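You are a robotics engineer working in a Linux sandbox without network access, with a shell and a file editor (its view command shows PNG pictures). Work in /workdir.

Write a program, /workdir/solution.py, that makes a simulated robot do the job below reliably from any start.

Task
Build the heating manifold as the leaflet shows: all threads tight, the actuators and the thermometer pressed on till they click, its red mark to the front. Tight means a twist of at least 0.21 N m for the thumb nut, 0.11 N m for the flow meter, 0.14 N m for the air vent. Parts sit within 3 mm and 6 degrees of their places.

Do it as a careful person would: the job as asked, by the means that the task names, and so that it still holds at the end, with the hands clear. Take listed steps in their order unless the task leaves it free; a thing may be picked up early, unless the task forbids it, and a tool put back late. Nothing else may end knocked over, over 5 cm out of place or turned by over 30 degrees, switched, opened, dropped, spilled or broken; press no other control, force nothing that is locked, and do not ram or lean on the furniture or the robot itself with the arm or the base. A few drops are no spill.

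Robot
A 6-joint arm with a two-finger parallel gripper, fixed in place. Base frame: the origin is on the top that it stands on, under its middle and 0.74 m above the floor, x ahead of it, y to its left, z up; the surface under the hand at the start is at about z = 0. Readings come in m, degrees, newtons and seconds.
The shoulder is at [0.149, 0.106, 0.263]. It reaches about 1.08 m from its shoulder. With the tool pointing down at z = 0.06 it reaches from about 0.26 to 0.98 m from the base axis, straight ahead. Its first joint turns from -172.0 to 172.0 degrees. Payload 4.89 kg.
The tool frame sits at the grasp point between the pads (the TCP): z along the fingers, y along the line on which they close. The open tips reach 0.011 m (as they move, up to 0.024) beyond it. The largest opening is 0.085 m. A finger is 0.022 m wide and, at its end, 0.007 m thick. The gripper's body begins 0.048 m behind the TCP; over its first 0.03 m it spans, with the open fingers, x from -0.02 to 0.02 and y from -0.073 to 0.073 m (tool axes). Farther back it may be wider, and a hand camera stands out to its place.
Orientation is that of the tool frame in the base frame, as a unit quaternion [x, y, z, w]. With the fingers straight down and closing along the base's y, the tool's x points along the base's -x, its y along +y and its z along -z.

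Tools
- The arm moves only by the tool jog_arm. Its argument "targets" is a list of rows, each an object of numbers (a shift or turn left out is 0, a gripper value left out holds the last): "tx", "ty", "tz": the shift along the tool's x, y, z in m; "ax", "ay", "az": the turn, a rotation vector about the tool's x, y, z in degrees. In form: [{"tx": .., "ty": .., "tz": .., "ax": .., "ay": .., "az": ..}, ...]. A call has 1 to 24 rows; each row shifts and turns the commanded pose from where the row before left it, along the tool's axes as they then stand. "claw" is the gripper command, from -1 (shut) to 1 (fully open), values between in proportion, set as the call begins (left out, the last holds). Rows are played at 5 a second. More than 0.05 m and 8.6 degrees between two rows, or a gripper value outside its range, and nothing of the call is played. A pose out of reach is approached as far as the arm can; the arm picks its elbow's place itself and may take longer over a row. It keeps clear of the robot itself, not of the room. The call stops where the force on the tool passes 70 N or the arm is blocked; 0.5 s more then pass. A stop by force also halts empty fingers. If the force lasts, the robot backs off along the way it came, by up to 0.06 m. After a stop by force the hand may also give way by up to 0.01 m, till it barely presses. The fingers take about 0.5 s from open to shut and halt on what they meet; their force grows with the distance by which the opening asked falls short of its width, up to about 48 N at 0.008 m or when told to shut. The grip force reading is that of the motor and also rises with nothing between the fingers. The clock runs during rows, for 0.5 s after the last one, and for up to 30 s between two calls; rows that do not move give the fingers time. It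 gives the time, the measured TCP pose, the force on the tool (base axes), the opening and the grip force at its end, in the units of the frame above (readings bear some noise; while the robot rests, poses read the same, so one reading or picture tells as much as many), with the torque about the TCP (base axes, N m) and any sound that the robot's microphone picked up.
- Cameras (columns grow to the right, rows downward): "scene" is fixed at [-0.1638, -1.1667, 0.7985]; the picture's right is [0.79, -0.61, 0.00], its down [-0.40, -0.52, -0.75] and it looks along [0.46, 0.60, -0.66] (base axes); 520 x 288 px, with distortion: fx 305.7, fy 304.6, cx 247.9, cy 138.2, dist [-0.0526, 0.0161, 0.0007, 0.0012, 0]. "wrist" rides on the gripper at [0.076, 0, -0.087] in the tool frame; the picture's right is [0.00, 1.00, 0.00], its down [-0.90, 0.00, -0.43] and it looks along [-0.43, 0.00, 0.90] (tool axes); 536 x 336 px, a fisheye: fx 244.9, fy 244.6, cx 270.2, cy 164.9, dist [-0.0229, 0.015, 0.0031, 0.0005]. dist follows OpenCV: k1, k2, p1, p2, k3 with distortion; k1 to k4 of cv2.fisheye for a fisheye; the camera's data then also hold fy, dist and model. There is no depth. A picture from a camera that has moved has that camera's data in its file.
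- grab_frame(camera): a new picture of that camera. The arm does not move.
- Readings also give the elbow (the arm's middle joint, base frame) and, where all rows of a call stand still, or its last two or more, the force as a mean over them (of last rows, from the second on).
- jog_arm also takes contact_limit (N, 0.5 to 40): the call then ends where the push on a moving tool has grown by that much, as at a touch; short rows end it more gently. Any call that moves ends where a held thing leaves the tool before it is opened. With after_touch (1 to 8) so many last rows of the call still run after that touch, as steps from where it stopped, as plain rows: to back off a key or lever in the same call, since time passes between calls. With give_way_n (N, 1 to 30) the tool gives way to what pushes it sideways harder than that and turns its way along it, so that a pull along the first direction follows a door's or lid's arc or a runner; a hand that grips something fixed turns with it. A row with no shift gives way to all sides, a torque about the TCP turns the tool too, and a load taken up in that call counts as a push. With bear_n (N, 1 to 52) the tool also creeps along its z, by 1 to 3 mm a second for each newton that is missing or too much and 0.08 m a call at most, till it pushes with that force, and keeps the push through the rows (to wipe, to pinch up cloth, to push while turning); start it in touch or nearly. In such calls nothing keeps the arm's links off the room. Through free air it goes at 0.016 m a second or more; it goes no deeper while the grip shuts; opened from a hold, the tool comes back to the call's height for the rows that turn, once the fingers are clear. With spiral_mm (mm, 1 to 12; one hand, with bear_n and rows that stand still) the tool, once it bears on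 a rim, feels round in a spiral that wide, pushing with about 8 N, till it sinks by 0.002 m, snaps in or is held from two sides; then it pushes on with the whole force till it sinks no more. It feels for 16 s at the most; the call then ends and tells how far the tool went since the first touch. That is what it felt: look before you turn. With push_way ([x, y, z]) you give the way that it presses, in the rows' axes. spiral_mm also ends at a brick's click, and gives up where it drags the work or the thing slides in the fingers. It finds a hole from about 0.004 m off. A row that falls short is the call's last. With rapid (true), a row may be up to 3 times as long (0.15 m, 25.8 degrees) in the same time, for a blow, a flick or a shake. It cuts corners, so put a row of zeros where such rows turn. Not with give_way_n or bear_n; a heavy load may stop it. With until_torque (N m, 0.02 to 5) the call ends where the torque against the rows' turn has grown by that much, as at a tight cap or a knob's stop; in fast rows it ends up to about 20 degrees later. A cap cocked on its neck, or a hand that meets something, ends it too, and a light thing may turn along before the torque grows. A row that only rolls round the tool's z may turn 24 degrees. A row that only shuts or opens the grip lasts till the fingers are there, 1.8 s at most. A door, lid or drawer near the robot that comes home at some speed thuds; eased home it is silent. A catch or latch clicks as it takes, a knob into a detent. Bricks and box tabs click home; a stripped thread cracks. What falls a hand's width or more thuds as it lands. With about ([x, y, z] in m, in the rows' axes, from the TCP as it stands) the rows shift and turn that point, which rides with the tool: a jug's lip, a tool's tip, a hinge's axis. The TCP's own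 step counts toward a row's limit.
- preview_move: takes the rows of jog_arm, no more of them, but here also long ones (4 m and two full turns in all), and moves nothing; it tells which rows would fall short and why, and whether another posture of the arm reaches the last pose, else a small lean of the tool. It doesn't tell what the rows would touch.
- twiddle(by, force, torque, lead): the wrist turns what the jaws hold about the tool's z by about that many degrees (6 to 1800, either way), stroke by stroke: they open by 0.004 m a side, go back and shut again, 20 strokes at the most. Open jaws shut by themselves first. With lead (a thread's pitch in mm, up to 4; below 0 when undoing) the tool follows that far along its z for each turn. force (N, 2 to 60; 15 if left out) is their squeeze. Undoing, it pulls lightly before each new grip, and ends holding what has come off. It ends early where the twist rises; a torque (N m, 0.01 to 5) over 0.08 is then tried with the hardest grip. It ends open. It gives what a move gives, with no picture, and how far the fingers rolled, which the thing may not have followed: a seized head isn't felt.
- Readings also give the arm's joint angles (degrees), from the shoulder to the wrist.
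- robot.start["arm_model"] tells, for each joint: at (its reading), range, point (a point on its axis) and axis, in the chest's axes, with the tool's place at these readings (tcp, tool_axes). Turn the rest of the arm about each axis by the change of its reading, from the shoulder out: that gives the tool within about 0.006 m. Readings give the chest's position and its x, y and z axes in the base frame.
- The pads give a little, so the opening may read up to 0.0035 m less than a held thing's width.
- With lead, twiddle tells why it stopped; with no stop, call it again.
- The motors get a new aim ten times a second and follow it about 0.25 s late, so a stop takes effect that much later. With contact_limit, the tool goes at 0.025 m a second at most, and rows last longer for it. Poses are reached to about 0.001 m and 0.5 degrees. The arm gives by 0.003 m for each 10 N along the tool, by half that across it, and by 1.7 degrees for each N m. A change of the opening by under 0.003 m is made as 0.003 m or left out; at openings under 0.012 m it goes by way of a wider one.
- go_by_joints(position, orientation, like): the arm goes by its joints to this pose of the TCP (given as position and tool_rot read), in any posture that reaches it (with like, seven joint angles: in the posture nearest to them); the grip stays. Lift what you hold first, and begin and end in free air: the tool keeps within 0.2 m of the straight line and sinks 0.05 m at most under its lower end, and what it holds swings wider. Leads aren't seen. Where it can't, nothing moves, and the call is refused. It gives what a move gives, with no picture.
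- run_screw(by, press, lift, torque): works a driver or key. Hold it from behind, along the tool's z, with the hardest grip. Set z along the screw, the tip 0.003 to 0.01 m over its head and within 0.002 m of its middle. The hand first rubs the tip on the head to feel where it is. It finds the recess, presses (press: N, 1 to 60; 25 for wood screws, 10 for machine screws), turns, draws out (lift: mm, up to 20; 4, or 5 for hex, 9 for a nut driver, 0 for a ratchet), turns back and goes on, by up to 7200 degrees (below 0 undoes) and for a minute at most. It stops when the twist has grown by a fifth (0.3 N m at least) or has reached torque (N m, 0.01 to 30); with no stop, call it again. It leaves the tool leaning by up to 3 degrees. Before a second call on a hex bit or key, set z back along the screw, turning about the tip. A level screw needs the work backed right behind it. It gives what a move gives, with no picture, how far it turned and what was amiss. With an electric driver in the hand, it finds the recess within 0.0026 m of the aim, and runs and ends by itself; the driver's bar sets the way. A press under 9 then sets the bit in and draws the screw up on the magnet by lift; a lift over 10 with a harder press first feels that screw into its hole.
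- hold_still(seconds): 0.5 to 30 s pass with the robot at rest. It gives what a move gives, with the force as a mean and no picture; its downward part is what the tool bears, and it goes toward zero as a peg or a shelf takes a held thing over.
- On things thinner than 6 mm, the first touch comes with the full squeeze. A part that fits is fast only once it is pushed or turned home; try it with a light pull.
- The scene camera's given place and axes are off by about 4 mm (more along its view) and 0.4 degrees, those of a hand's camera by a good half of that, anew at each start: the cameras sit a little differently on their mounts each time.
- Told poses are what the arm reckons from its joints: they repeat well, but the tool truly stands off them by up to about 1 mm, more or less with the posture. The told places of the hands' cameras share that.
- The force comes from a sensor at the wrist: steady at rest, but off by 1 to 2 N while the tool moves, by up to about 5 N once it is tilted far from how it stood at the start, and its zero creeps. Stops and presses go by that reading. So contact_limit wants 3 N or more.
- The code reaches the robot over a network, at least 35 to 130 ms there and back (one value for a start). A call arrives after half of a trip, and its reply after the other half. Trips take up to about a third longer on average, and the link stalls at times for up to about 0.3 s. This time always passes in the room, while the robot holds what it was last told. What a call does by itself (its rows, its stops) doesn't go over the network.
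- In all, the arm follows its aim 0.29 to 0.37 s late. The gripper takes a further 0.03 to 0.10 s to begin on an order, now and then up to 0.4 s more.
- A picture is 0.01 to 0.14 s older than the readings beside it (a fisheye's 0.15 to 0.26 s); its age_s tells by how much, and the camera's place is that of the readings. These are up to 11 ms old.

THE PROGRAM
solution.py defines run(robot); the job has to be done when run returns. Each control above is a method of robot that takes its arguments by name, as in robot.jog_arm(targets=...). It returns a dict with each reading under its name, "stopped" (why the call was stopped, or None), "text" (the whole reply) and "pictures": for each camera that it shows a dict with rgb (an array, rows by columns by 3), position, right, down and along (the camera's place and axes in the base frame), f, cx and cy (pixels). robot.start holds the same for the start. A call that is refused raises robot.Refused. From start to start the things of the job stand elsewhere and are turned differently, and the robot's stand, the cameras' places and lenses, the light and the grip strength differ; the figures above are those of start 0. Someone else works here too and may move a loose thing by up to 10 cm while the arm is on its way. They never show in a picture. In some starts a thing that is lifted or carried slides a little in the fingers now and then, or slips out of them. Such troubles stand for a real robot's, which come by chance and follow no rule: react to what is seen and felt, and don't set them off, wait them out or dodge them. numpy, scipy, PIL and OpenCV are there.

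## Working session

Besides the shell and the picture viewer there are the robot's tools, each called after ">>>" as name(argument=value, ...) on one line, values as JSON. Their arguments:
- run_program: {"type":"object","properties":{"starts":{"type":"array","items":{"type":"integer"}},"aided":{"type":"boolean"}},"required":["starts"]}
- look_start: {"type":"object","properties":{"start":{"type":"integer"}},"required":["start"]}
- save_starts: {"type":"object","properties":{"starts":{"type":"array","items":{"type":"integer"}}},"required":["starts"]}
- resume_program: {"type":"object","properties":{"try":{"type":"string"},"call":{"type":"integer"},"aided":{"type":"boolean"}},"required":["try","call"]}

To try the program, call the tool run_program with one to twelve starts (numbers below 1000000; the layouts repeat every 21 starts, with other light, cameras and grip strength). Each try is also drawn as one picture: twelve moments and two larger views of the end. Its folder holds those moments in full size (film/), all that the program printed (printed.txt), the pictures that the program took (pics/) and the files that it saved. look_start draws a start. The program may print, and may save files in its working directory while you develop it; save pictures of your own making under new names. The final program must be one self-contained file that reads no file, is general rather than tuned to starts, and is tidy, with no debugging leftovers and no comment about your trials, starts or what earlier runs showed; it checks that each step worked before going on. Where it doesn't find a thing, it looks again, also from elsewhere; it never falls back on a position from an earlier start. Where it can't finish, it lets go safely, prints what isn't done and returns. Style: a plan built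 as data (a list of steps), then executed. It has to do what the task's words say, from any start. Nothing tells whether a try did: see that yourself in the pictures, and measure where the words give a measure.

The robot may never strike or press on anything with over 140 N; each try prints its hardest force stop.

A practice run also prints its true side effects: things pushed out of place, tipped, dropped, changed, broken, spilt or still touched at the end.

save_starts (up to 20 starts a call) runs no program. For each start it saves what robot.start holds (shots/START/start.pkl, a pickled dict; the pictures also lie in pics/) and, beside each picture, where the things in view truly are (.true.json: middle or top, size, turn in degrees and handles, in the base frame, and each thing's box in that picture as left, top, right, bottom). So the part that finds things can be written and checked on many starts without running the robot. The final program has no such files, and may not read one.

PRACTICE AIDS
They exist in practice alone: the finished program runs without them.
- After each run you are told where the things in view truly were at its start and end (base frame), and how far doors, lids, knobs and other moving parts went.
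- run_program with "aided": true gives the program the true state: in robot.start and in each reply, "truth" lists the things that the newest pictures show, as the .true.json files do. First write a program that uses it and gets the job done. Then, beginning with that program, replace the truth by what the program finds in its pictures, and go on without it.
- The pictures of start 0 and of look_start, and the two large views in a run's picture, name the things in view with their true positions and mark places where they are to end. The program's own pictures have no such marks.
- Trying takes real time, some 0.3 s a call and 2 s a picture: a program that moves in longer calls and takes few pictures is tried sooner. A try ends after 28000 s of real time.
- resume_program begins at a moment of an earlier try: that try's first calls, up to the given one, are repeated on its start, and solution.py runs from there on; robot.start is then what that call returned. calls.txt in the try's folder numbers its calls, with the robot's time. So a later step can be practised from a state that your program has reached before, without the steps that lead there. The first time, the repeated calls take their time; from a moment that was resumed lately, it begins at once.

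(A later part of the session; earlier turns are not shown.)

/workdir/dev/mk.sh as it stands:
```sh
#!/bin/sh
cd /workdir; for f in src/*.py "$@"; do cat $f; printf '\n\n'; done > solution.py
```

```bash
cd /workdir; cat src/60_job.py
```

```text
# ---------------------------------------------------------------- the job

LOOKOUTS = ((450, -300, 480), (300, -550, 480), (550, 50, 480), (400, 350, 480))
SURVEYS = ((90, ((0, 420), (0, 220), (-150, -20), (-150, -300), (70, -300))),
           (180, ((100, -450), (-200, -450), (-280, -150), (0, -120), (-250, 250), (100, 400))))
HOVER = 18.0
ATTEMPTS = 10


class Job:
    def __init__(self, robot):
        self.arm, self.bench = Arm(robot), None
        self.held, self.in_hand, self.width = None, None, None
        self.setbacks = Counter()

    # ---- getting about and looking around

    def travel(self, goal, opening=None):
        arm, bench = self.arm, self.bench
        body = Body(max(arm.opening, opening or 0), apply(self.in_hand, self.held.kind.skin[::3]) if self.held else None)
        crowd, headroom = bench.crowd(without=[self.held]), 70 + 60 * self.setbacks[Bumped]
        ways = (itertools.islice(routes(arm.aim, goal, body, crowd, apply(bench.kit, -40 * X), margin, headroom, 30 if self.held else 46), 0, 12, 3)
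                for margin in (15, 5))
        try:
            for poses in itertools.chain.from_iterable(ways):
                if arm.can_follow(poses):
                    return arm.follow(poses, opening)
            raise NoWay("there is no clear way")
        except (NoWay, Bumped):
            bench.barred.append(goal)
            raise

    def look_at(self, point, distance, bearing):
        """A view of a point in a list, which is empty if the camera can't get there."""
        for T in itertools.islice(vantages(point, distance, bearing, self.bench.crowd(without=[self.held])), 4):
            with contextlib.suppress(NoWay):
                self.travel(T, None if self.held else 0)
                return [self.arm.look()]
        return []

    def look_around(self, point, distance):
        bearing = heading(self.arm.aim[:3, 0])
        return self.look_at(point, distance, bearing) + self.look_at(point, distance, bearing + 100)

    def find_kit(self):
        """Finds the plate from high up and measures it from close by. Returns the close views."""
        arm = self.arm
        arm.swing_to(max(arm.reply["joint angles"][0], -80))
        arm.follow(glide(arm.aim, raised(arm.aim, 400)), opening=0, rest=0)
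        for lookout in LOOKOUTS:
            arm.follow(glide(arm.aim, rolled(np.array(lookout, float), -Z, 0)))
            rough = find_plate([arm.look()])
            if rough is None or not in_reach(rolled(apply(rough, Z * 340), -Z, 0)):
                continue
            arm.follow(glide(arm.aim, rolled(apply(rough, Z * 340), -Z, -45)))
            kit = find_plate([arm.look()])
            if kit is not None and np.linalg.norm(kit[:3, 3] - rough[:3, 3]) < 40:
                break
        else:
            raise Setback("the base plate is nowhere to be seen")
        arm.follow(glide(arm.aim, rolled(apply(kit, Z * 150), -Z, -135)))
        views = [arm.look()]
        for roll in (-45, 45, 135):
            arm.roll_to(roll)
            views.append(arm.look())
        sighting = Sighting(views, PLATE, kit, Crowd(ROBOT_STAND), most=4)
        kit = max((sighting.fit(T, (8, 8, 0, 0, 0, 3), (10, 6, 3)) for T in both_ways(PLATE, [kit])), key=sighting.score)
        kit, arm.mount = calibrate(views, kit)
        arm.gains, self.bench = white_balance(views, kit), Bench(kit)
        for view in views:
            view.rebalance(arm.gains)
        return views

    def find_manifold(self):
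        self.bench.relocate_manifold(self.look_at(self.bench.plate.middle, 330, heading(self.arm.aim[:3, 0])))

    def survey(self, wanted, views=()):
        """Looks over the table, and again from elsewhere, till the wanted parts are known."""
        bench = self.bench
        for bearing, spots in SURVEYS:
            bench.things = [thing for thing in bench.things if thing.seated or thing.kind not in wanted or thing.score > SURE]
            views = list(views) + sum((self.look_at(apply(bench.kit, (x, y, 20)), 330, heading(bench.kit[:3, 0]) + bearing) for x, y in spots), [])
            bench.search(views, wanted)
            if not bench.missing(wanted):
                return

    def find_again(self, step, thing, point, views):
        """Looks for a part on its seat and around a point. If it doesn't show, it is no longer counted as known."""
        bench = self.bench
        if not bench.sits(thing, self.stations(step), views, LIKELY):
            bench.things.remove(thing)
            x, y = apply(inverse(bench.kit), point)[:2]
            bench.search(views, {thing.kind: PARTS[thing.kind]}, ((x - 200, x + 200), (y - 200, y + 200)))

    # ---- taking and putting

    def placing(self, step, thing, in_hand, width, roll):
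        """The cost and the tool pose for bringing a part to its halt with a given hold, or (None, None)."""
        if angle_between(in_hand[:3, 2], -Z) > step.kind.most_lean + (3 if self.held else 0):
            return None, None
        places = [shifted(self.seat(step), Z * step.halt) @ spin for spin in spins(step.kind.symmetry)]
        return plan_placing(thing, in_hand, width, places, step.entry - step.halt + HOVER, self.bench, -60 if isinstance(step.finish, Screw) else roll)

    def cost_of_use(self, step, thing, grip):
        """What it takes to go on with a hold: setting the part in place, or else putting it down to take it anew."""
        cost = self.placing(step, thing, inverse(grip.tool), grip.width, 0)[0]
        return cost if cost is not None else next((cost for cost, _ in rests_for(thing.kind, grip.tool, grip.width)), None)

    def best_grasp(self, step, thing):
        plan = functools.partial(plan_grasp, thing, self.bench, self.arm.aim, functools.partial(self.cost_of_use, step, thing))
        return plan() or plan(step=4)

    def approach(self, step, thing):
        """Brings the open hand before a part and makes sure of how that lies. Returns the grasp, or None if there is none."""
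        arm, bench, views = self.arm, self.bench, []
        for _ in range(8):
            grasp = self.best_grasp(step, thing)
            before = grasp and grasp.tool @ pose(-Z * STAND_OFF)
            if len(views) < 2 and (grasp is None or views and thing.tilt > 4):
                views += self.look_at(thing.middle, 175, heading(arm.aim[:3, 0]) + 100 * len(views))
            elif grasp is None:
                return None
            elif views and alike(arm.aim, before, 10, 20):
                if not alike(arm.aim, before, 2, 2) or abs(arm.opening - grasp.opening) > 2:
                    arm.follow(glide(arm.aim, before), grasp.opening)
                return grasp
            else:
                with contextlib.suppress(NoWay):
                    self.travel(before, grasp.opening)
                    views.append(arm.look())
            if views and not bench.refresh(thing, views):
                views = self.look_around(thing.middle, 260)
                if not bench.refresh(thing, views):
                    self.find_again(step, thing, thing.middle, views)
                    raise Setback("it isn't where it was")
        return None

    def take(self, thing, grasp):
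        arm, self.width = self.arm, grasp.grip.width
        tips = apply(grasp.tool, Body(self.width).fingers)
        low = np.min(tips[:, 2] - self.bench.supports.tops(tips, tips[:, 2].min() + 2)) < 4
        short = arm.advance(grasp.tool, grasp.tool[:3, 2], 8, 3 * low)
        if short < 3:
            if low or short > 1:  # the tips reach farther as they close
                arm.back_off(2)
            arm.claw(self.width - thing.kind.squeeze)
        if not arm.holds(self.width):
            arm.claw(grasp.opening)
            arm.withdraw(grasp.tool @ pose(-Z * STAND_OFF))
            raise Missed("the fingers missed it")
        self.held, self.in_hand = thing, pose((inverse(arm.T) @ grasp.tool)[:3, 3] * (1, 0, 1)) @ inverse(grasp.grip.tool)
        lift = (grasp.lifted - grasp.tool)[:3, 3]
        if thing.seated and arm.feel_to(shifted(arm.aim, lift), limit=12):
            self.let_go(30)
            raise Setback("it is stuck on its seat")
        elif not thing.seated:
            arm.follow([shifted(arm.aim, lift * share) for share in (0.2, 0.5, 1)], rest=0)
        thing.seated = False
        self.check_grip()

    def fetch(self, step):
        for thing in self.bench.loose(step.kind):
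            grasp = self.approach(step, thing)
            if grasp is not None:
                return self.take(thing, grasp)
        raise Missed("there is none that the hand can get at")

    def let_go(self, lift):
        here = self.arm.T
        self.held.T, self.held = here @ self.in_hand, None
        self.arm.claw(self.width + 8)
        self.arm.withdraw(shifted(here, Z * lift))

    def put_down(self, step):
        """Puts the held part on a free place, as upright as may be."""
        thing = self.held
        places = plan_resting(thing, self.in_hand, self.width, self.bench, self.arm.aim, functools.partial(self.cost_of_use, step, thing))
        for T in itertools.islice(places, 4):
            with contextlib.suppress(NoWay):
                self.travel(shifted(T, Z * 20))
                self.check_grip()
                self.arm.feel_to(shifted(T, -Z * 12))
                self.let_go(30)
                if thing.tilt < 75 and 0 in thing.kind.rests:
                    thing.T = self.bench.resting(thing.kind, pose(thing.T[:3, 3], swing(thing.T[:3, 2], Z) @ thing.T[:3, :3]))
                return
        raise Setback("there is no place to put it down")

    def check_grip(self):
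        if not self.arm.grips():
            raise Setback("it slipped in the fingers")
        self.width = self.width if self.arm.holds(self.width) else self.arm.opening + 0.5

    def check_hold(self, view):
        """Corrects the part's pose in the hand from a picture."""
        self.check_grip()
        kind = self.held.kind
        T = fit_held(view, kind, view.tool @ self.in_hand, tip_reach(self.width))
        T = toward_mark(view, T) if kind is THERMOMETER else T
        if T is None:
            raise Jammed("its mark doesn't show")
        self.held.T, self.in_hand = T, inverse(view.tool) @ T

    def insert(self, step):
        """Brings the held part over its seat and down to its halt. False if that can't be done with this hold."""
        arm, depth = self.arm, step.entry - step.halt
        for looks in range(4):
            goal = self.placing(step, self.held, self.in_hand, self.width, roll_of(arm.aim))[1]
            if goal is None:
                return False
            hover = shifted(goal, Z * (depth + HOVER))
            if looks and alike(arm.aim, hover, 3, 5):
                break
            self.travel(hover)
            view = arm.look()
            self.check_hold(view)
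            if not self.bench.track_manifold(view, self.host(step), self.held) and not looks:
                self.find_manifold()
        short, entered = arm.advance(goal, -Z, depth + 3.5, 4, self.in_hand[:3, 3]), True
        if depth < 3:  # its height doesn't tell whether it is in the hole or on the rim
            entered = arm.feel_round(4)
        elif short > 3.5:
            arm.feel_round(3)
            arm.feel_to(shifted(arm.aim, Z * (goal[2, 3] - 4 - arm.aim[2, 3])))
        self.check_grip()
        if not entered or arm.T[2, 3] - goal[2, 3] > 3.5:
            arm.withdraw(shifted(arm.T, Z * (hover[2, 3] - arm.T[2, 3])))
            raise Jammed("it doesn't go in")
        self.held.T, self.held.seated = goal @ self.in_hand, True
        return True

    # ---- making fast

    def reach_down(self, point, opening, roll):
        """Comes straight down till the finger tips are at a point. Returns how far above it a touch stopped them."""
        goal = rolled(point + Z * tip_reach(opening), -Z, roll)
        self.travel(shifted(goal, Z * 35), opening)
        return self.arm.advance(goal, -Z, 14)

    def screw(self, step, thing):
        arm, (width, low, _) = self.arm, thing.kind.hold
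        if self.held:
            tips = apply(inverse(self.in_hand), Z * tip_reach(self.width))
            if angle_between(self.in_hand[:3, 2], -Z) > 4 or np.linalg.norm(tips[:2]) > 2 or tips[2] > low + 3:
                self.let_go(35)
        risen = np.clip((thing.T - self.seat(step))[2, 3], 0, step.halt)
        if not self.held and self.reach_down(apply(self.seat(step), Z * (risen + low + 1)), width + 10, -60) > 3:
            arm.withdraw(shifted(arm.T, Z * 35))
            raise Loose("the fingers met something")
        self.held = None
        for _ in range(math.ceil(step.halt / step.finish.lead / 2.5) + 1):
            text = arm.twiddle(by=900, force=15, torque=step.finish.torque, lead=step.finish.lead)["text"]
            if "stopped" in text:
                break
        arm.claw(width + 10)
        arm.withdraw(shifted(arm.T, Z * 50))
        if "rose to the torque" not in text:
            raise Loose("it doesn't come tight")

    def press(self, step, thing):
        arm = self.arm
        if self.held:
            arm.press(20)
            self.let_go(45)
        if "snap" not in arm.sounds:
            self.reach_down(apply(self.seat(step), Z * thing.kind.skin[:, 2].max()), 0, roll_of(arm.aim))
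            above = shifted(arm.T, Z * 35)
            for force in step.finish.forces:
                if "snap" not in arm.sounds:
                    arm.press(force)
            arm.withdraw(above)
        if "snap" not in arm.sounds:
            raise Loose("it doesn't click")

    def confirm(self, step, thing):
        """Makes sure by eye that a part is on its seat."""
        home = min((self.seat(step) @ spin for spin in spins(step.kind.symmetry)), key=lambda T: -T[:3, 0] @ thing.T[:3, 0])
        bench, point = self.bench, home[:3, 3]
        if not (bench.sits(thing, [home], [self.arm.look()], LIKELY - 0.05) or bench.sits(thing, [home], self.look_around(point, 220), LIKELY - 0.1)):
            thing.seated = True
            raise Loose("it isn't on its seat")
        thing.T = thing.T if step.kind.long else home
        bench.mark_fitted(thing)

    # ---- the steps

    def host(self, step):
        return next(thing for thing in self.bench.built if thing.kind is step.host)

    def seat(self, step):
        return self.host(step).T @ step.seat

    def stations(self, step):
        """Poses of a part on its way from its halt to its seat."""
        return [shifted(self.seat(step), Z * height) for height in np.linspace(step.halt, 0, math.ceil(step.halt / 3) + 1)]

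    def attempt(self, step):
        """One go at a step. False if the part had to be put down first."""
        if not self.held and not self.bench.loose(step.kind):
            self.survey({step.kind: PARTS[step.kind]})
        thing = self.held or next(iter(self.bench.loose(step.kind)), None)
        if thing is None:
            raise Missed("it is nowhere to be seen")
        if not thing.seated or self.due(Loose) or step.kind is THERMOMETER and not self.setbacks[Loose]:
            if not self.held:
                self.fetch(step)
            thing = self.held
            if self.due(Jammed) or not self.insert(step):
                self.put_down(step)
                return False
        if isinstance(step.finish, Screw):
            self.screw(step, thing)
        elif isinstance(step.finish, Press):
            self.press(step, thing)
        elif self.held:
            self.let_go(step.entry + HOVER + 10)
        self.confirm(step, thing)
        return True

    def due(self, trouble):
        """Whether a trouble has come twice since it was last seen to, so that another way is called for."""
        twice = self.setbacks[trouble] >= 2
        if twice:
            del self.setbacks[trouble]
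        return twice

    def recover(self, step, setback):
        """Takes stock after a setback."""
        arm, bench = self.arm, self.bench
        if isinstance(setback, Bumped):
            arm.feel_to(shifted(arm.aim, Z * 50), step=5, limit=15)
            self.find_manifold()
        if self.held:
            arm.follow([arm.aim] * 3)
            if arm.grips():
                return self.check_grip()
            thing, self.held = self.held, None
            point = apply(arm.T @ self.in_hand, thing.kind.middle) * (1, 1, 0)
            arm.claw(self.width + 6)
            arm.withdraw(shifted(arm.T, Z * 25))
            self.find_again(step, thing, point, self.look_around(point, 290))
        elif self.due(Missed):
            bench.things = [thing for thing in bench.things if thing.fitted or thing.seated]
            self.survey(PARTS)
        for thing in bench.loose(step.kind):
            if thing.seated and self.setbacks[Loose]:
                self.find_again(step, thing, thing.middle, self.look_around(thing.middle, 220))

    def do(self, step):
        """Tries a step till it is done."""
        self.setbacks.clear()
        self.arm.sounds, self.bench.barred, upset = "", [], None
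        for _ in range(ATTEMPTS):
            try:
                if upset:
                    self.recover(step, upset)
                upset = None
                if self.attempt(step):
                    return
            except Setback as setback:
                print(f"{step.kind.name}: {setback}")
                self.setbacks[type(setback)] += 1
                upset = setback
            if self.setbacks[Bumped] > 2:
                break
        raise Setback(f"the {step.kind.name} could not be fitted")

    def stand_clear(self, step):
        """Sets down what is held and lifts the hand away."""
        arm = self.arm
        with contextlib.suppress(Setback):
            if self.held:
                self.put_down(step)
        with contextlib.suppress(Setback):
            if self.held:
                arm.feel_to(shifted(arm.aim, -Z * arm.aim[2, 3]), step=5)
                self.let_go(30)
        with contextlib.suppress(Setback):
            arm.follow(glide(arm.aim, shifted(arm.aim, Z * 40)))
            arm.follow(glide(arm.aim, raised(arm.aim, 260)))


def run(robot):
    job, left = Job(robot), list(PLAN)
    try:
        job.survey(PARTS, job.find_kit())
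        while left:
            job.do(left[0])
            left.pop(0)
    except (Setback, OutOfTime, robot.Refused) as trouble:
        print(f"Stopped: {trouble}. Not fitted:", ", ".join(step.kind.name for step in left))
    job.stand_clear(left[0] if left else None)
```

```bash
cd /workdir; cat dev/dbg.py dev/drop.py dev/vw.py dev/lg.sh dev/st.sh dev/ed.py; ls runs | tail -5; ls runs/020* | head -30
```

```text
import re,pickle,time,sys,traceback
PATIENCE=2400
_LOG=open('log.txt','w'); _VIEWS=[]; _S={'calls':0,'job':None,'truth':[]}
_SKIP=('clock','position','tool_rot','force','moment','opening','grip_force','joint angles','elbow','joints allow','chest','mean force')
def log(*a): print(*a,file=_LOG,flush=True)
def _r(v,n=1): return np.round(np.asarray(v,float),n).tolist()
def _kit(p): return apply(inverse(_S['job'].bench.kit),p) if _S['job'] and _S['job'].bench else p
def _who(): return '>'.join(f.name for f in traceback.extract_stack() if f.filename.endswith('solution.py') and f.name in _NAMES)
_NAMES={k for c in (Job,Arm) for k in vars(c)}-{'do','attempt','_note','jog','__init__'}
_note0=Arm._note
def _n(self,reply):
    _note0(self,reply); _S['calls']+=1
    if _S['calls']>4000: raise SystemError('too many calls')
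    t=' ; '.join(l for l in reply['text'].split('\n') if not l.startswith(_SKIP+('stops so far',))).replace("the force on the tool changed by as much as was asked; the commanded pose now lies on the row's line, as far along as the tool got",'touch')
    log(' #%d t%.0f'%(_S['calls']-1,reply['clock']),_who(),_r(_kit(self.T[:3,3])),'r%.0f l%.0f'%(roll_of(self.T),angle_between(self.T[:3,2],-Z)),'F',_r(self.force,0),'w%.1f/%.0f'%(self.opening,self.squeeze),t)
    return reply
Arm._note=_n
_cf=Arm.can_follow
def _c(self,poses):
    _S['calls']+=1; some = [poses[k] for k in np.unique(np.linspace(0, len(poses) - 1, 24).round().astype(int))]
    t=self.robot.preview_move(targets=rows_through(self.aim, some))["text"]
    if "fall short" in t: log('  PREVIEW',_r(poses[-1][:3,3],0),_r(poses[-1][:3,2],2),re.sub(r'(\d+, )+','..',t)[:130])
    return "fall short" not in t
Arm.can_follow=_c
def _l(self):
    r=self.robot.grab_frame(camera='wrist'); _S['calls']+=1; _S['truth']=r.get('truth',[]); j=_S['job']; p=dict(r['pictures']['wrist']); p['rgb']=None
    _VIEWS.append(dict(who=_who(),call=_S['calls']-1,pic=p,tool=self.T,opening=self.opening,mount=self.mount,gains=self.gains,truth=_S['truth'],step=_S.get('step'),
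        kit=j.bench and j.bench.kit,plate=j.bench and j.bench.plate.T,things=j.bench and [(t.kind.name,t.T,t.fitted,t is j.held) for t in j.bench.things],in_hand=j.in_hand if j.held else None))
    log(' #%d look %d'%(_S['calls']-1,len(_VIEWS)-1),_who())
    _S['view']=View(r['pictures']['wrist'],self.mount,self.gains,self.T,self.opening); return _S['view']
Arm.look=_l
def _true(kind,T):
    mid=apply(T,(10,0,16.9) if kind in BARS else kind.middle); c=[t for t in _S['truth'] if t['name']==kind.name]
    if not c: return 'no truth'
    t=min(c,key=lambda t:np.linalg.norm(np.array(t['centre'])*1000-mid))
    return 'true-est %s tilt %.0f/%s'%(_r(np.array(t['centre'])*1000-mid),angle_between(T[:3,2],Z),t['tilt'])
def _after(cls,name,f):
    old=getattr(cls,name)
    def new(self,*a,**k):
        out=old(self,*a,**k); f(self,out,*a,**k); return out
    setattr(cls,name,new)
_after(Job,'__init__',lambda s,o,*a:_S.update(job=s))
_after(Bench,'refresh',lambda s,o,th,v:log('  refresh',th.kind.name,'%.2f'%getattr(th,'score',0),_r(_kit(th.middle),0),_true(th.kind,th.T)))
_after(Bench,'search',lambda s,o,v,w,*a,**k:log('  search',len(v),'missing',[k.name for k in s.missing(w)],' | '.join('%s %.2f %s t%.0f'%(t.kind.name[:6],getattr(t,'score',0),_r(_kit(t.middle),0),t.tilt) for t in s.things if t.kind in w and not t.fitted)))
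_after(Job,'find_kit',lambda s,o:log('  kit',_r(s.bench.kit[:3,3]),'%.2f'%heading(s.bench.kit[:3,0]),'mount',_r(s.arm.mount[:3,3]),_r(turn_of(s.arm.mount[:3,:3]),2)))
_after(Job,'take',lambda s,o,th,g:log('  took lean',g.grip.lean,'cost',g.grip.cost,'in hand',_r(s.in_hand[:3,3])))
_after(Job,'check_hold',lambda s,o,v:log('  hold',_r(s.in_hand[:3,3]),'lean %.1f'%angle_between(s.in_hand[:3,2],-Z),_true(s.held.kind,v.tool@s.in_hand)))
_after(Bench,'track_manifold',lambda s,o,v,h,held:log('  host',o,_r(_kit(h.T[:3,3]),2),'%.2f'%wrap(heading(h.T[:3,0])-heading(s.kit[:3,0])),_true(h.kind,h.T)))
def _mark(s,th):
    if th.kind is not THERMOMETER: return ''
    M=toward_mark(_S['view'],th.T); m='mark %s'%(M if M is None else '%.1f'%wrap(180+heading(M[:3,0])-heading(s.bench.plate.T[:3,0]))); print(m); return m
_after(Job,'confirm',lambda s,o,st,th:log('  confirm %.2f'%th.score,_true(th.kind,th.T),_mark(s,th)))
_after(Bench,'sits',lambda s,o,th,*a:o or log('  sits no %.2f'%th.score))
_do=Job.do
def _d(self,step):
    _S['step']=[k for k,s in enumerate(PLAN) if s is step][0]; log('STEP',_S['step'],step.kind.name,'cpu %.0f'%time.process_time()); return _do(self,step)
Job.do=_d
_print=print
def print(*a,**k):
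    if 'file' not in k: _print('SAYS',*a,file=_LOG,flush=True); a=('[%s #%d]'%(_S.get('step'),_S['calls']),)+a
    _print(*a,**k)
_run=run
def run(robot):
    try: _run(robot)
    finally:
        pickle.dump(_VIEWS,open('views.pkl','wb')); print('cpu %.0f'%time.process_time())
# practice only: lets parts go while they are carried
DROP=dict(p=0.65,steps=range(2,20),last=19)
_D={'rng':None,'done':set()}
_follow=Arm.follow
def _f(self,poses,opening=None,rest=1):
    j=_S['job']; names=[f.name for f in traceback.extract_stack()]
    if j and j.held and names[-3:-1]==['insert','travel'] and len(poses)>8 and _S['step'] in DROP['steps'] and _S['step'] not in _D['done']:
        _D['done'].add(_S['step'])
        if _D['rng'].random()<DROP['p']:
            k=int(_D['rng'].integers(1,len(poses)-1)); self.jog(poses[:k])
            try: self.jog(poses[k:k+2],j.width+14)
            except Setback: pass
            log('DROPPED',j.held.kind.name,k,len(poses),_r(_kit(self.T[:3,3]),0)); _D['n']=_S['step']
            self.claw(j.width-j.held.kind.squeeze); raise Setback('dropped')
    return _follow(self,poses,opening,rest)
Arm.follow=_f
ATTEMPTS=9
def _run(robot):
    _D['rng']=np.random.default_rng(int(robot.start['pictures']['wrist']['rgb'].sum())+DROP.get('seed',0))
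    job=Job(robot); job.survey(PARTS,job.find_kit()); failed=set(); out=[]
    job.arm.deadline=5000
    for k,step in enumerate(PLAN[:DROP['last']+1]):
        if {4:2,5:3,9:6,10:7,11:8,17:14,18:15,19:16}.get(k) in failed or failed&{0,1}: continue
        try: job.do(step); ok=True
        except (Setback,robot.Refused) as e:
            ok=False; failed.add(k); log('FAILED',k,e); job.stand_clear(step)
        if _D.get('n')==k or not ok: out.append('%d%s%s'%(k,'d'*(_D.get('n')==k),'+' if ok else '-FAIL'))
    job.stand_clear(None); _print(' '.join(out))
_p2=print
def print(*a,**k):
    if 'file' in k: return _print(*a,**k)
    _print('SAYS',*a,file=_LOG,flush=True)
from t2 import *
KIND={k.name:k for k in WANT}
class Run:
    def __init__(s,name):
        s.dir=glob.glob(f'/workdir/runs/{name}')[0]; s.recs=pickle.load(open(s.dir+'/views.pkl','rb')); s.files=sorted(glob.glob(s.dir+'/pics/*_wrist.png'),key=lambda f:int(f.split('/')[-1].split('_')[0]))[1:]; assert len(s.files)==len(s.recs),(len(s.files),len(s.recs))
    def view(s,i):
        r=s.recs[i]; p=dict(r['pic']); p['rgb']=cv2.imread(s.files[i])[...,::-1].copy()
        m=next((q['mount'] for q in s.recs[i:] if q['kit'] is not None),r['mount'])
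        if not hasattr(s,'gains'):
            s.gains=np.ones(3); i0=next(i for i,q in enumerate(s.recs) if q['kit'] is not None); s.gains=white_balance([s.view(j) for j in range(i0-4,i0)],s.recs[i0]['kit'])
        return View(p,m,s.gains,r['tool'],r['opening'])
    def bench(s,i):
        r=s.recs[i]; b=Bench(r['kit']); b.move_manifold(r["plate"]@inverse(b.plate.T))
        for k,T,f,h in r['things']:
            t=Thing(KIND[k],T); t.held=h; b.things.append(t); f and b.mark_fitted(t)
        return b
    def target(s,i,b):
        r=s.recs[i]; aim=apply(r['tool'],(0,0,70)); return min([t for t in b.things if t.kind is PLAN[r['step']].kind],key=lambda t:np.linalg.norm(t.middle-aim))
#!/bin/sh
# lg.sh run_start from to : compact log
awk -v a=$2 -v b=$3 '{ if ($1 ~ /^#/) n=substr($1,2)+0; if (n>=a && n<=b) print }' /workdir/runs/$1/log.txt | grep -v "survey>look_at" | sed 's/>follow//; s/\.0\([],]\)/\1/g; s/-0\([],]\)/0\1/g; s/, /,/g; s/the commanded pose is now the measured one//' | cut -c1-${4:-200}
#!/bin/sh
# st.sh run step [width] [lines]: events of one step
awk -v s=$2 '/^STEP/{on=($2==s)} on' /workdir/runs/$1/log.txt | awk '/^ #/{n=$1; if ($2=="look") l=$3; if ($0 ~ /claw|passed its limit|twiddle|press/ && $0 !~ /recover>claw|let_go>claw/) print; next} {print (/refresh|search|sits/ ? " v" l : "") $0}' | sed 's/>follow//; s/\.0\([],]\)/\1/g; s/-0\([],]\)/0\1/g; s/, /,/g; s/the commanded pose is now the measured one//; s/  */ /g; s/^SAYS [a-z ]*:/!!/; s/refresh [a-z ]*/r /; s/fetch>//' | cut -c1-${3:-130} | head -${4:-45}
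def sub(f,a,b):
    f='/workdir/src/'+f if '/' not in f else f
    s=open(f).read(); assert s.count(a)==1,(f,s.count(a),a); open(f,'w').write(s.replace(a,b,1))
def cut(f,a,b,new):
    """replace from the start of a up to the start of b"""
    f='/workdir/src/'+f if '/' not in f else f
    s=open(f).read(); assert s.count(a)==1,(f,s.count(a),a); i=s.index(a); j=len(s) if b is None else s.index(b,i); open(f,'w').write(s[:i]+new+s[j:])
019_start6
020_start10
020_start15
020_start16
020_start8
runs/020_start10:
calls.txt
film
film.png
log.txt
pics
printed.txt
solution.py
views.pkl

runs/020_start15:
calls.txt
film
film.png
log.txt
pics
printed.txt
solution.py
views.pkl

runs/020_start16:
calls.txt
film
film.png
log.txt
pics
printed.txt
solution.py
views.pkl
```

```bash
cd /workdir; dev/mk.sh; python -c "import ast;ast.parse(open('solution.py').read())"; wc solution.py
```

```text
 1788 11313 90597 solution.py
```

>>> run_program(starts=[7,17])

```text
start 7: the program ran to its end; ended at 1407 s after 522 calls; force stops 1, the hardest at 70 N; side effects: none; picture: runs/021_start7/film.png
truly, at the start (base frame, m): flow bar middle [0.318, -0.275, 0.052], turned 0.0 degrees; return bar middle [0.318, -0.195, 0.051], turned 0.0 degrees; clamp strap middle [0.237, -0.115, 0.019], turned -90.0 degrees; clamp strap middle [0.447, -0.094, 0.013], turned -129.0 degrees; lock ring middle [0.095, -0.715, 0.011], turned 164.0 degrees; adapter ring middle [0.216, -0.867, 0.018], turned -75.0 degrees; lock ring middle [0.128, -0.891, 0.011], turned -129.0 degrees; adapter ring middle [0.351, -0.841, 0.018], turned -61.0 degrees; lock ring middle [0.324, -0.763, 0.023], turned 86.0 degrees; adapter ring middle [0.442, -0.857, 0.018], turned 121.0 degrees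; thumb nut middle [0.386, -0.78, 0.02], turned -90.0 degrees; thumb nut middle [0.448, -0.78, 0.02], turned -90.0 degrees; flow meter middle [0.2, -0.715, 0.05], turned -90.0 degrees; valve actuator middle [0.218, -0.937, 0.038], turned -62.0 degrees; flow meter middle [0.26, -0.715, 0.05], turned -90.0 degrees; valve actuator middle [0.306, -0.918, 0.038], turned -177.0 degrees
truly, at the end (base frame, m): flow bar middle [0.366, -0.51, 0.058], turned -90.0 degrees; return bar middle [0.275, -0.509, 0.056], turned -90.0 degrees; clamp strap middle [0.321, -0.404, 0.075], turned -90.0 degrees; clamp strap middle [0.32, -0.634, 0.075], turned -90.0 degrees; lock ring middle [0.365, -0.494, 0.089], turned -166.0 degrees; lock ring middle [0.366, -0.544, 0.089], turned -93.0 degrees; lock ring middle [0.366, -0.594, 0.089], turned 100.0 degrees; thumb nut middle [0.321, -0.404, 0.09], turned 165.0 degrees; thumb nut middle [0.32, -0.634, 0.09], turned -41.0 degrees; flow meter middle [0.366, -0.494, 0.111], turned -135.0 degrees; valve actuator middle [0.275, -0.494, 0.107], turned -62.0 degrees; flow meter middle [0.366, -0.594, 0.111], turned 63.0 degrees; valve actuator middle [0.275, -0.544, 0.107], turned -177.0 degrees; flow meter middle [0.366, -0.544, 0.111], turned 45.0 degrees; valve actuator middle [0.275, -0.594, 0.107], turned -77.0 degrees; air vent middle [0.276, -0.444, 0.109], turned 1.0 degrees
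thumb nut: it slipped out of the fingers

start 17: the program ran to its end; ended at 1440 s after 534 calls; force stops 0; side effects: none; picture: runs/021_start17/film.png
truly, at the start (base frame, m): flow bar middle [0.317, -0.275, 0.052], turned 0.0 degrees; return bar middle [0.317, -0.195, 0.051], turned 0.0 degrees; clamp strap middle [0.237, -0.115, 0.019], turned -90.0 degrees; clamp strap middle [0.46, -0.069, 0.013], turned 121.0 degrees; lock ring middle [0.104, -0.539, 0.011], turned -104.0 degrees; adapter ring middle [0.132, -0.764, 0.012], turned -60.0 degrees; lock ring middle [0.121, -0.621, 0.011], turned 130.0 degrees; adapter ring middle [0.294, -0.84, 0.018], turned -65.0 degrees; lock ring middle [0.519, -0.784, 0.015], turned -96.0 degrees; adapter ring middle [0.41, -0.847, 0.018], turned -90.0 degrees; thumb nut middle [0.355, -0.868, 0.02], turned -169.0 degrees; thumb nut middle [0.479, -0.897, 0.02], turned 27.0 degrees; flow meter middle [0.2, -0.715, 0.05], turned -90.0 degrees; valve actuator middle [0.23, -0.92, 0.038], turned -90.0 degrees; flow meter middle [0.26, -0.715, 0.05], turned -90.0 degrees; valve actuator middle [0.307, -0.937, 0.038], turned 135.0 degrees
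truly, at the end (base frame, m): flow bar middle [0.365, -0.51, 0.058], turned -90.0 degrees; return bar middle [0.275, -0.51, 0.056], turned -90.0 degrees; clamp strap middle [0.319, -0.404, 0.075], turned -90.0 degrees; clamp strap middle [0.32, -0.634, 0.075], turned 90.0 degrees; lock ring middle [0.365, -0.544, 0.089], turned -75.0 degrees; lock ring middle [0.364, -0.494, 0.089], turned 162.0 degrees; lock ring middle [0.365, -0.594, 0.089], turned -105.0 degrees; thumb nut middle [0.32, -0.634, 0.09], turned 35.0 degrees; thumb nut middle [0.32, -0.404, 0.09], turned 68.0 degrees; flow meter middle [0.365, -0.594, 0.111], turned 62.0 degrees; valve actuator middle [0.275, -0.495, 0.107], turned -75.0 degrees; flow meter middle [0.365, -0.544, 0.111], turned 63.0 degrees; valve actuator middle [0.275, -0.545, 0.107], turned 135.0 degrees; flow meter middle [0.365, -0.494, 0.111], turned 45.0 degrees; valve actuator middle [0.275, -0.595, 0.107], turned -105.0 degrees; air vent middle [0.275, -0.445, 0.109], turned 1.0 degrees
lock ring: there is none that the hand can get at
```

View /workdir/runs/021_start7/film.png

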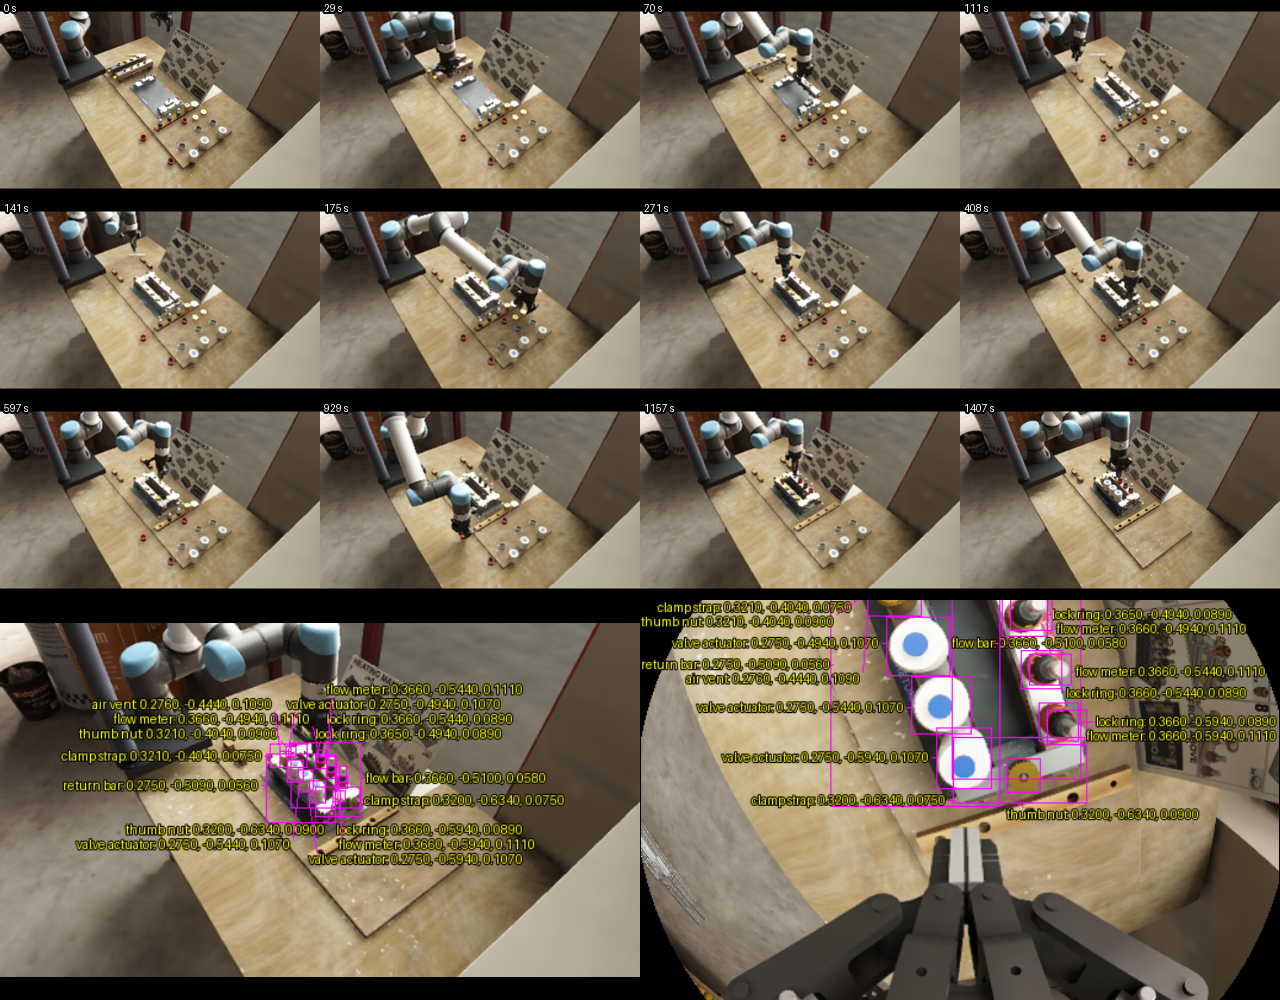

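```bash
cd /workdir; cat runs/021_start7/printed.txt runs/021_start17/printed.txt; cat dev/t2.py | head -60; cat dev/t12.py
```

```text
thumb nut: it slipped out of the fingers
lock ring: there is none that the hand can get at
from t1 import *
def parts(S,T):
    e=np.concatenate([[0.0]*3]+[o.matches(np.zeros(len(o.points)),0.7)[1] for o in S._outlines(T,2)]).mean()
    return '%.2f/%.2f'%(2*S.score(T)-e,e)
def both(v,k,Q,sc,pad=6):
    a=draw(v,[(k.solids,Q)],sc=sc,crop='auto',gap=2.5,pad=pad); w=copy.copy(v); w.rgb=np.uint8(np.clip(v.paints@np.array([[255,0,0],[0,0,255],[220,220,0],[150,150,150]]),0,255))
    return np.hstack([a,draw(w,[(k.solids,Q)],sc=sc,crop='auto',gap=2.5,pad=pad)])
if __name__=='__main__':
  ims=[]
  for n in (0,1,4,18):
    s=load(n);K,M=cal[n];T=truths(s); V=[mkview(r,M) for r in s[1:10]]; b=Bench(K); o=b.crowd(floor=False); out=[]
    for k,P in [(METER,K@flat(x,-195,19)) for x in(-120,0)]+[(VENT,K@flat(60,-195,19))]:
        S=Sighting(V,k,P,o); Q=S.fit(P,(3,3,0,0,0,3*k.long),(4,2.5)); out.append('%s %s'%(k.name[:6],parts(S,Q)))
        if k is METER: ims+=[both(v,k,Q,3.5) for v in S.views]
    print(n,out)
  sheet(ims,4,'../v/s0.png')
# planner on dropped parts: t12.py kindprefix count
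from t8 import *
from multiprocessing import Pool
TILTS={NUT:(0,180,90,67),METER:(94,),LOCK_RING:(0,90),VENT:(82,),THERMOMETER:(180,44),ADAPTER:(0,180),ACTUATOR:(0,90),STRAP:(0,180,90)}
def one(a):
    k,seed=a; st=PLAN[k]; rng=np.random.default_rng(seed*100+k); n=[0,1,2,3,7,9,11,18][seed%8]; b=surveyed(n); j=fake(b)
    for s in PLAN[:k]:
        th=b.loose(s.kind)[0]; th.T=j.seat(s); b.mark_fitted(th)
    th=b.loose(st.kind)[0]; c=b.crowd(without=[th],floor=False); tilt=rng.choice(TILTS[st.kind])
    while True:
        p=np.r_[rng.uniform(-260,165),rng.uniform(-350,200),25]
        if abs(p[0])<95 and abs(p[1])<150: continue
        R=turn(Z*rng.uniform(0,360))@turn((X if st.kind.long else Y)*tilt); T=b.resting(st.kind,b.kit@pose(p-R@st.kind.middle,R)); P=apply(T,st.kind.skin)
        if c.clearance(P,1)>-0.01 and np.ptp(b.ground(P))==0: break
    th.T=T; t0=time.time(); o=play(j,st,th)
    return k,tilt,any(x in o for x in('NO','LOOP')),'%s n%d t%d %s %.0fs:%s'%(st.kind.name[:6],n,tilt,np.round(p[:2]),time.time()-t0,o)
if __name__=='__main__':
    for n in [0,1,2,3,7,9,11,18]: surveyed(n)
    C=Counter();B=Counter()
    with Pool(2) as p:
        for k,tilt,bad,txt in p.imap(one,[(int(k),s) for k in sys.argv[1].split(',') for s in range(int(sys.argv[2]))]):
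            C[k,int(tilt)]+=1; B[k,int(tilt)]+=bad
            if bad or '-v' in sys.argv: print(txt[:170],flush=True)
    print({k:'%d/%d'%(B[k],C[k]) for k in C})
```

```bash
cd /workdir; for d in runs/0[01]*; do if grep -q "slipped" $d/printed.txt 2>/dev/null; then echo "$d: $(grep slipped $d/printed.txt | head -3 | tr '\n' '|')"; fi; done; ls runs | wc -l; for s in 8 10 15 16; do echo "== $s"; cat runs/020_start$s/printed.txt | tail -3; grep -E "DROPPED|FAILED" runs/020_start$s/log.txt | cut -c1-90; done
```

```text
runs/015_start1: [2 #72] clamp strap: it slipped out of the fingers|
runs/015_start2: [8 #222] flow meter: it slipped out of the fingers|
runs/016_start1: [15 #373] adapter ring: it slipped out of the fingers|
runs/018_start1: [0 #42] flow bar: it slipped out of the fingers|
runs/018_start11: [5 #156] thumb nut: it slipped out of the fingers|
runs/018_start8: [15 #395] adapter ring: it slipped out of the fingers|[15 #416] adapter ring: it slipped out of the fingers|
66
== 8
2d+ 3d-FAIL 4d-FAIL 6d+ 7-FAIL 8-FAIL 9d-FAIL 13d-FAIL 14d+ 16d+ 17d+ 18d+ 19d+
DROPPED clamp strap 12 15 [10.0, 141.0, 138.0]
DROPPED clamp strap 18 27 [35.0, 30.0, 148.0]
FAILED 3 the clamp strap could not be fitted
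DROPPED thumb nut 14 19 [4.0, 86.0, 151.0]
FAILED 4 the thumb nut could not be fitted
DROPPED flow meter 4 16 [-88.0, -151.0, 168.0]
FAILED 7 the flow meter could not be fitted
FAILED 8 the flow meter could not be fitted
DROPPED lock ring 12 17 [-8.0, -40.0, 172.0]
FAILED 9 the lock ring could not be fitted
DROPPED thermometer 10 20 [72.0, -33.0, 209.0]
FAILED 13 the thermometer could not be fitted
DROPPED adapter ring 2 18 [-2.0, -327.0, 150.0]
DROPPED adapter ring 7 13 [-27.0, -187.0, 131.0]
DROPPED valve actuator 1 22 [-87.0, -382.0, 166.0]
DROPPED valve actuator 5 22 [60.0, -333.0, 196.0]
DROPPED valve actuator 9 20 [13.0, -227.0, 197.0]
== 10
4d+ 5d+ 9d+ 14d+ 15d+ 16-FAIL 18d+
DROPPED thumb nut 4 18 [55.0, -221.0, 128.0]
DROPPED thumb nut 14 24 [26.0, -177.0, 127.0]
DROPPED lock ring 16 18 [45.0, 27.0, 192.0]
DROPPED adapter ring 13 20 [-37.0, -32.0, 173.0]
DROPPED adapter ring 5 18 [-245.0, -258.0, 109.0]
FAILED 16 the adapter ring could not be fitted
DROPPED valve actuator 11 21 [-59.0, -166.0, 196.0]
== 15
2d+ 4d+ 5-FAIL 6d+ 8d+ 9d-FAIL 10d-FAIL 11d+ 13d+ 14d+ 15d+ 16d+ 18d+ 19d-FAIL
DROPPED clamp strap 6 15 [-46.0, 314.0, 117.0]
DROPPED thumb nut 15 19 [21.0, 58.0, 144.0]
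FAILED 5 the thumb nut could not be fitted
DROPPED flow meter 5 16 [-71.0, -130.0, 167.0]
DROPPED flow meter 5 21 [6.0, 222.0, 216.0]
DROPPED lock ring 6 18 [8.0, -204.0, 201.0]
FAILED 9 the lock ring could not be fitted
DROPPED lock ring 3 15 [-1.0, 250.0, 176.0]
FAILED 10 the lock ring could not be fitted
DROPPED lock ring 5 15 [-171.0, -93.0, 159.0]
DROPPED thermometer 5 20 [113.0, -167.0, 208.0]
DROPPED adapter ring 11 26 [66.0, -187.0, 200.0]
DROPPED adapter ring 7 10 [-65.0, -23.0, 137.0]
DROPPED adapter ring 5 15 [-83.0, -39.0, 148.0]
DROPPED valve actuator 6 21 [-83.0, -295.0, 196.0]
DROPPED valve actuator 11 18 [-54.0, -130.0, 194.0]
FAILED 19 the valve actuator could not be fitted
== 16
3d+ 4d+ 5-FAIL 6d+ 8d+ 9d+ 10d+ 11-FAIL 12d-FAIL 13d-FAIL 15d+ 16d+ 18d+
DROPPED clamp strap 3 23 [67.0, 406.0, 132.0]
DROPPED thumb nut 17 23 [28.0, 37.0, 140.0]
FAILED 5 the thumb nut could not be fitted
DROPPED flow meter 5 16 [-71.0, -129.0, 168.0]
DROPPED flow meter 9 21 [21.0, 102.0, 216.0]
DROPPED lock ring 5 17 [141.0, -249.0, 178.0]
DROPPED lock ring 14 17 [25.0, -43.0, 186.0]
FAILED 11 the lock ring could not be fitted
DROPPED air vent 8 18 [8.0, -60.0, 201.0]
FAILED 12 the air vent could not be fitted
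DROPPED thermometer 17 20 [43.0, 77.0, 169.0]
FAILED 13 the thermometer could not be fitted
DROPPED adapter ring 2 14 [1.0, -249.0, 148.0]
DROPPED adapter ring 11 13 [-47.0, -74.0, 139.0]
DROPPED valve actuator 17 20 [-47.0, -23.0, 177.0]
```

```bash
cd /workdir; cat dev/t1.py dev/t8.py | cut -c1-260
```

```text
from data import *
WANT={FLOW_BAR:1,RETURN_BAR:1,STRAP:2,NUT:2,METER:3,LOCK_RING:3,VENT:1,THERMOMETER:1,ADAPTER:3,ACTUATOR:3}
def report(b,T,only_bad=True):
    out=[]
    for th in b.things:
        c=[t for t in T if t['name']==th.kind.name]; mid=th.middle
        if th.kind in(FLOW_BAR,RETURN_BAR): mid=apply(th.T,(10,0,17))
        t=min(c,key=lambda t:np.linalg.norm(np.array(t['centre'])*1000-mid)) if c else None
        d=np.linalg.norm(np.array(t['centre'])*1000-mid) if t else 99
        out.append('%s %.2f %s'%(th.kind.name[:6] if th.kind is not FLOW_BAR else 'fbar',getattr(th,'score',0),('d%.0f'%d+(' t%.0f/%.0f'%(th.tilt,t['tilt']) if th.tilt>2 or t['tilt']>2 else '')) if d<25 else str(np.round(apply(inverse(b.kit),mid)).astype(int))
    return out
if __name__=='__main__':
  for n in map(int,sys.argv[1:]):
    s=load(n);K,M=cal[n];T=truths(s); t0=time.time()
    P=find_plate([mkview(s[0])]); t1=time.time()
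    V=[mkview(r,M) for r in s[1:10]]; b=Bench(K); b.search(V,WANT)
    print(n,"plate",None if P is None else np.round(np.r_[(inverse(K)@P)[:2,3],heading((inverse(K)@P)[:3,0])],1),"%.1f %.1f"%(t1-t0,time.time()-t1),len(b.things),[k.name for k in WANT if sum(t.kind is k for t in b.things)<WANT[k]],"min",[(k.name[:7],round(floa
from t1 import *
def surveyed(n):
    f=f'/tmp/bench{n}.pkl'; KIND={k.name:k for k in WANT}
    if not os.path.exists(f):
        s=load(n);K,M=cal[n]; b=Bench(K); b.search([mkview(r,M) for r in s[1:10]],WANT)
        for r in s[10:]:
            c=np.array(near(r,truths(s))['centre'])*1000; th=min([x for x in b.things if x.kind.name==r['name']],key=lambda x:np.linalg.norm(x.middle-c)); b.refresh(th,[mkview(r,M)])
        print('  ',len(b.things)," | ".join(x for x in report(b,truths(s)) if not(x[-2:] in("d0","d1","d2") or " t0" in x[-3:])))
        pickle.dump((K,[(t.kind.name,t.T) for t in b.things]),open(f,'wb'))
    K,L=pickle.load(open(f,'rb')); b=Bench(K); b.things=[Thing(KIND[k],T) for k,T in L]; return b
class FakeArm: pass
def fake(b):
    j=Job.__new__(Job); j.bench=b; j.held=None; j.arm=FakeArm(); j.arm.aim=rolled(apply(b.kit,(0,0,250)),-Z,0); return j
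def route(j,goal,opening,load=None):
    r=next((r for m in (15,5) for r in routes(j.arm.aim,goal,Body(opening,load),j.bench.crowd(without=[j.held]),apply(j.bench.kit,(-40,0,0)),m,40)),None); j.arm.aim=goal; return '' if r else ' NOROUTE'
def play(j,st,th):
    b=j.bench; out=''
    for _ in range(4):
        use=functools.partial(j.cost_of_use,st,th); g=j.best_grasp(st,th)
        if g is None: return out+' NONE t%.0f %s'%(th.tilt,np.round(apply(inverse(b.kit),th.middle)))
        if g.grip.cost>20 or g.use>30: out+=' t%.0f l%d c%d/%.0f'%(th.tilt,g.grip.lean,g.grip.cost,g.use)
        out+=route(j,g.tool@pose(-Z*45),g.opening); j.arm.aim=g.lifted; j.held=th; H=inverse(g.grip.tool); load=apply(H,st.kind.skin[::3])
        T=j.placing(st,th,H,g.grip.width,roll_of(j.arm.aim))[1]
        if T is not None:
            out+=route(j,shifted(T,Z*(st.entry+18-st.halt)),g.grip.width,load); j.held=None; j.arm.aim=shifted(T,Z*(st.entry+28)); return out
        T=next(plan_resting(th,H,g.grip.width,b,j.arm.aim,use),None)
        if T is None: j.held=None; return out+' NOREST'
        out+=route(j,shifted(T,Z*20),g.grip.width,load); j.held=None; th.T=T@H; j.arm.aim=shifted(T,Z*30); out+=' rest t%.0f %s'%(th.tilt,np.round(apply(inverse(b.kit),th.middle))[:2])
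        if th.tilt<75 and 0 in th.kind.rests: th.T=b.resting(th.kind,pose(th.T[:3,3],swing(th.T[:3,2],Z)@th.T[:3,:3]))
    return out+' LOOP'
if __name__=='__main__':
  for n in map(int,sys.argv[1:]):
    b=surveyed(n); j=fake(b); out=[]; t0=time.time()
    for st in PLAN:
        if not b.loose(st.kind): out.append('MISSING'); continue
        th=b.loose(st.kind)[0]; o=play(j,st,th)
        if o: out.append(st.kind.name[:6]+o)
        th.T=j.seat(st); b.mark_fitted(th)
    print(n,'%.0f s'%(time.time()-t0),' | '.join(out))
```

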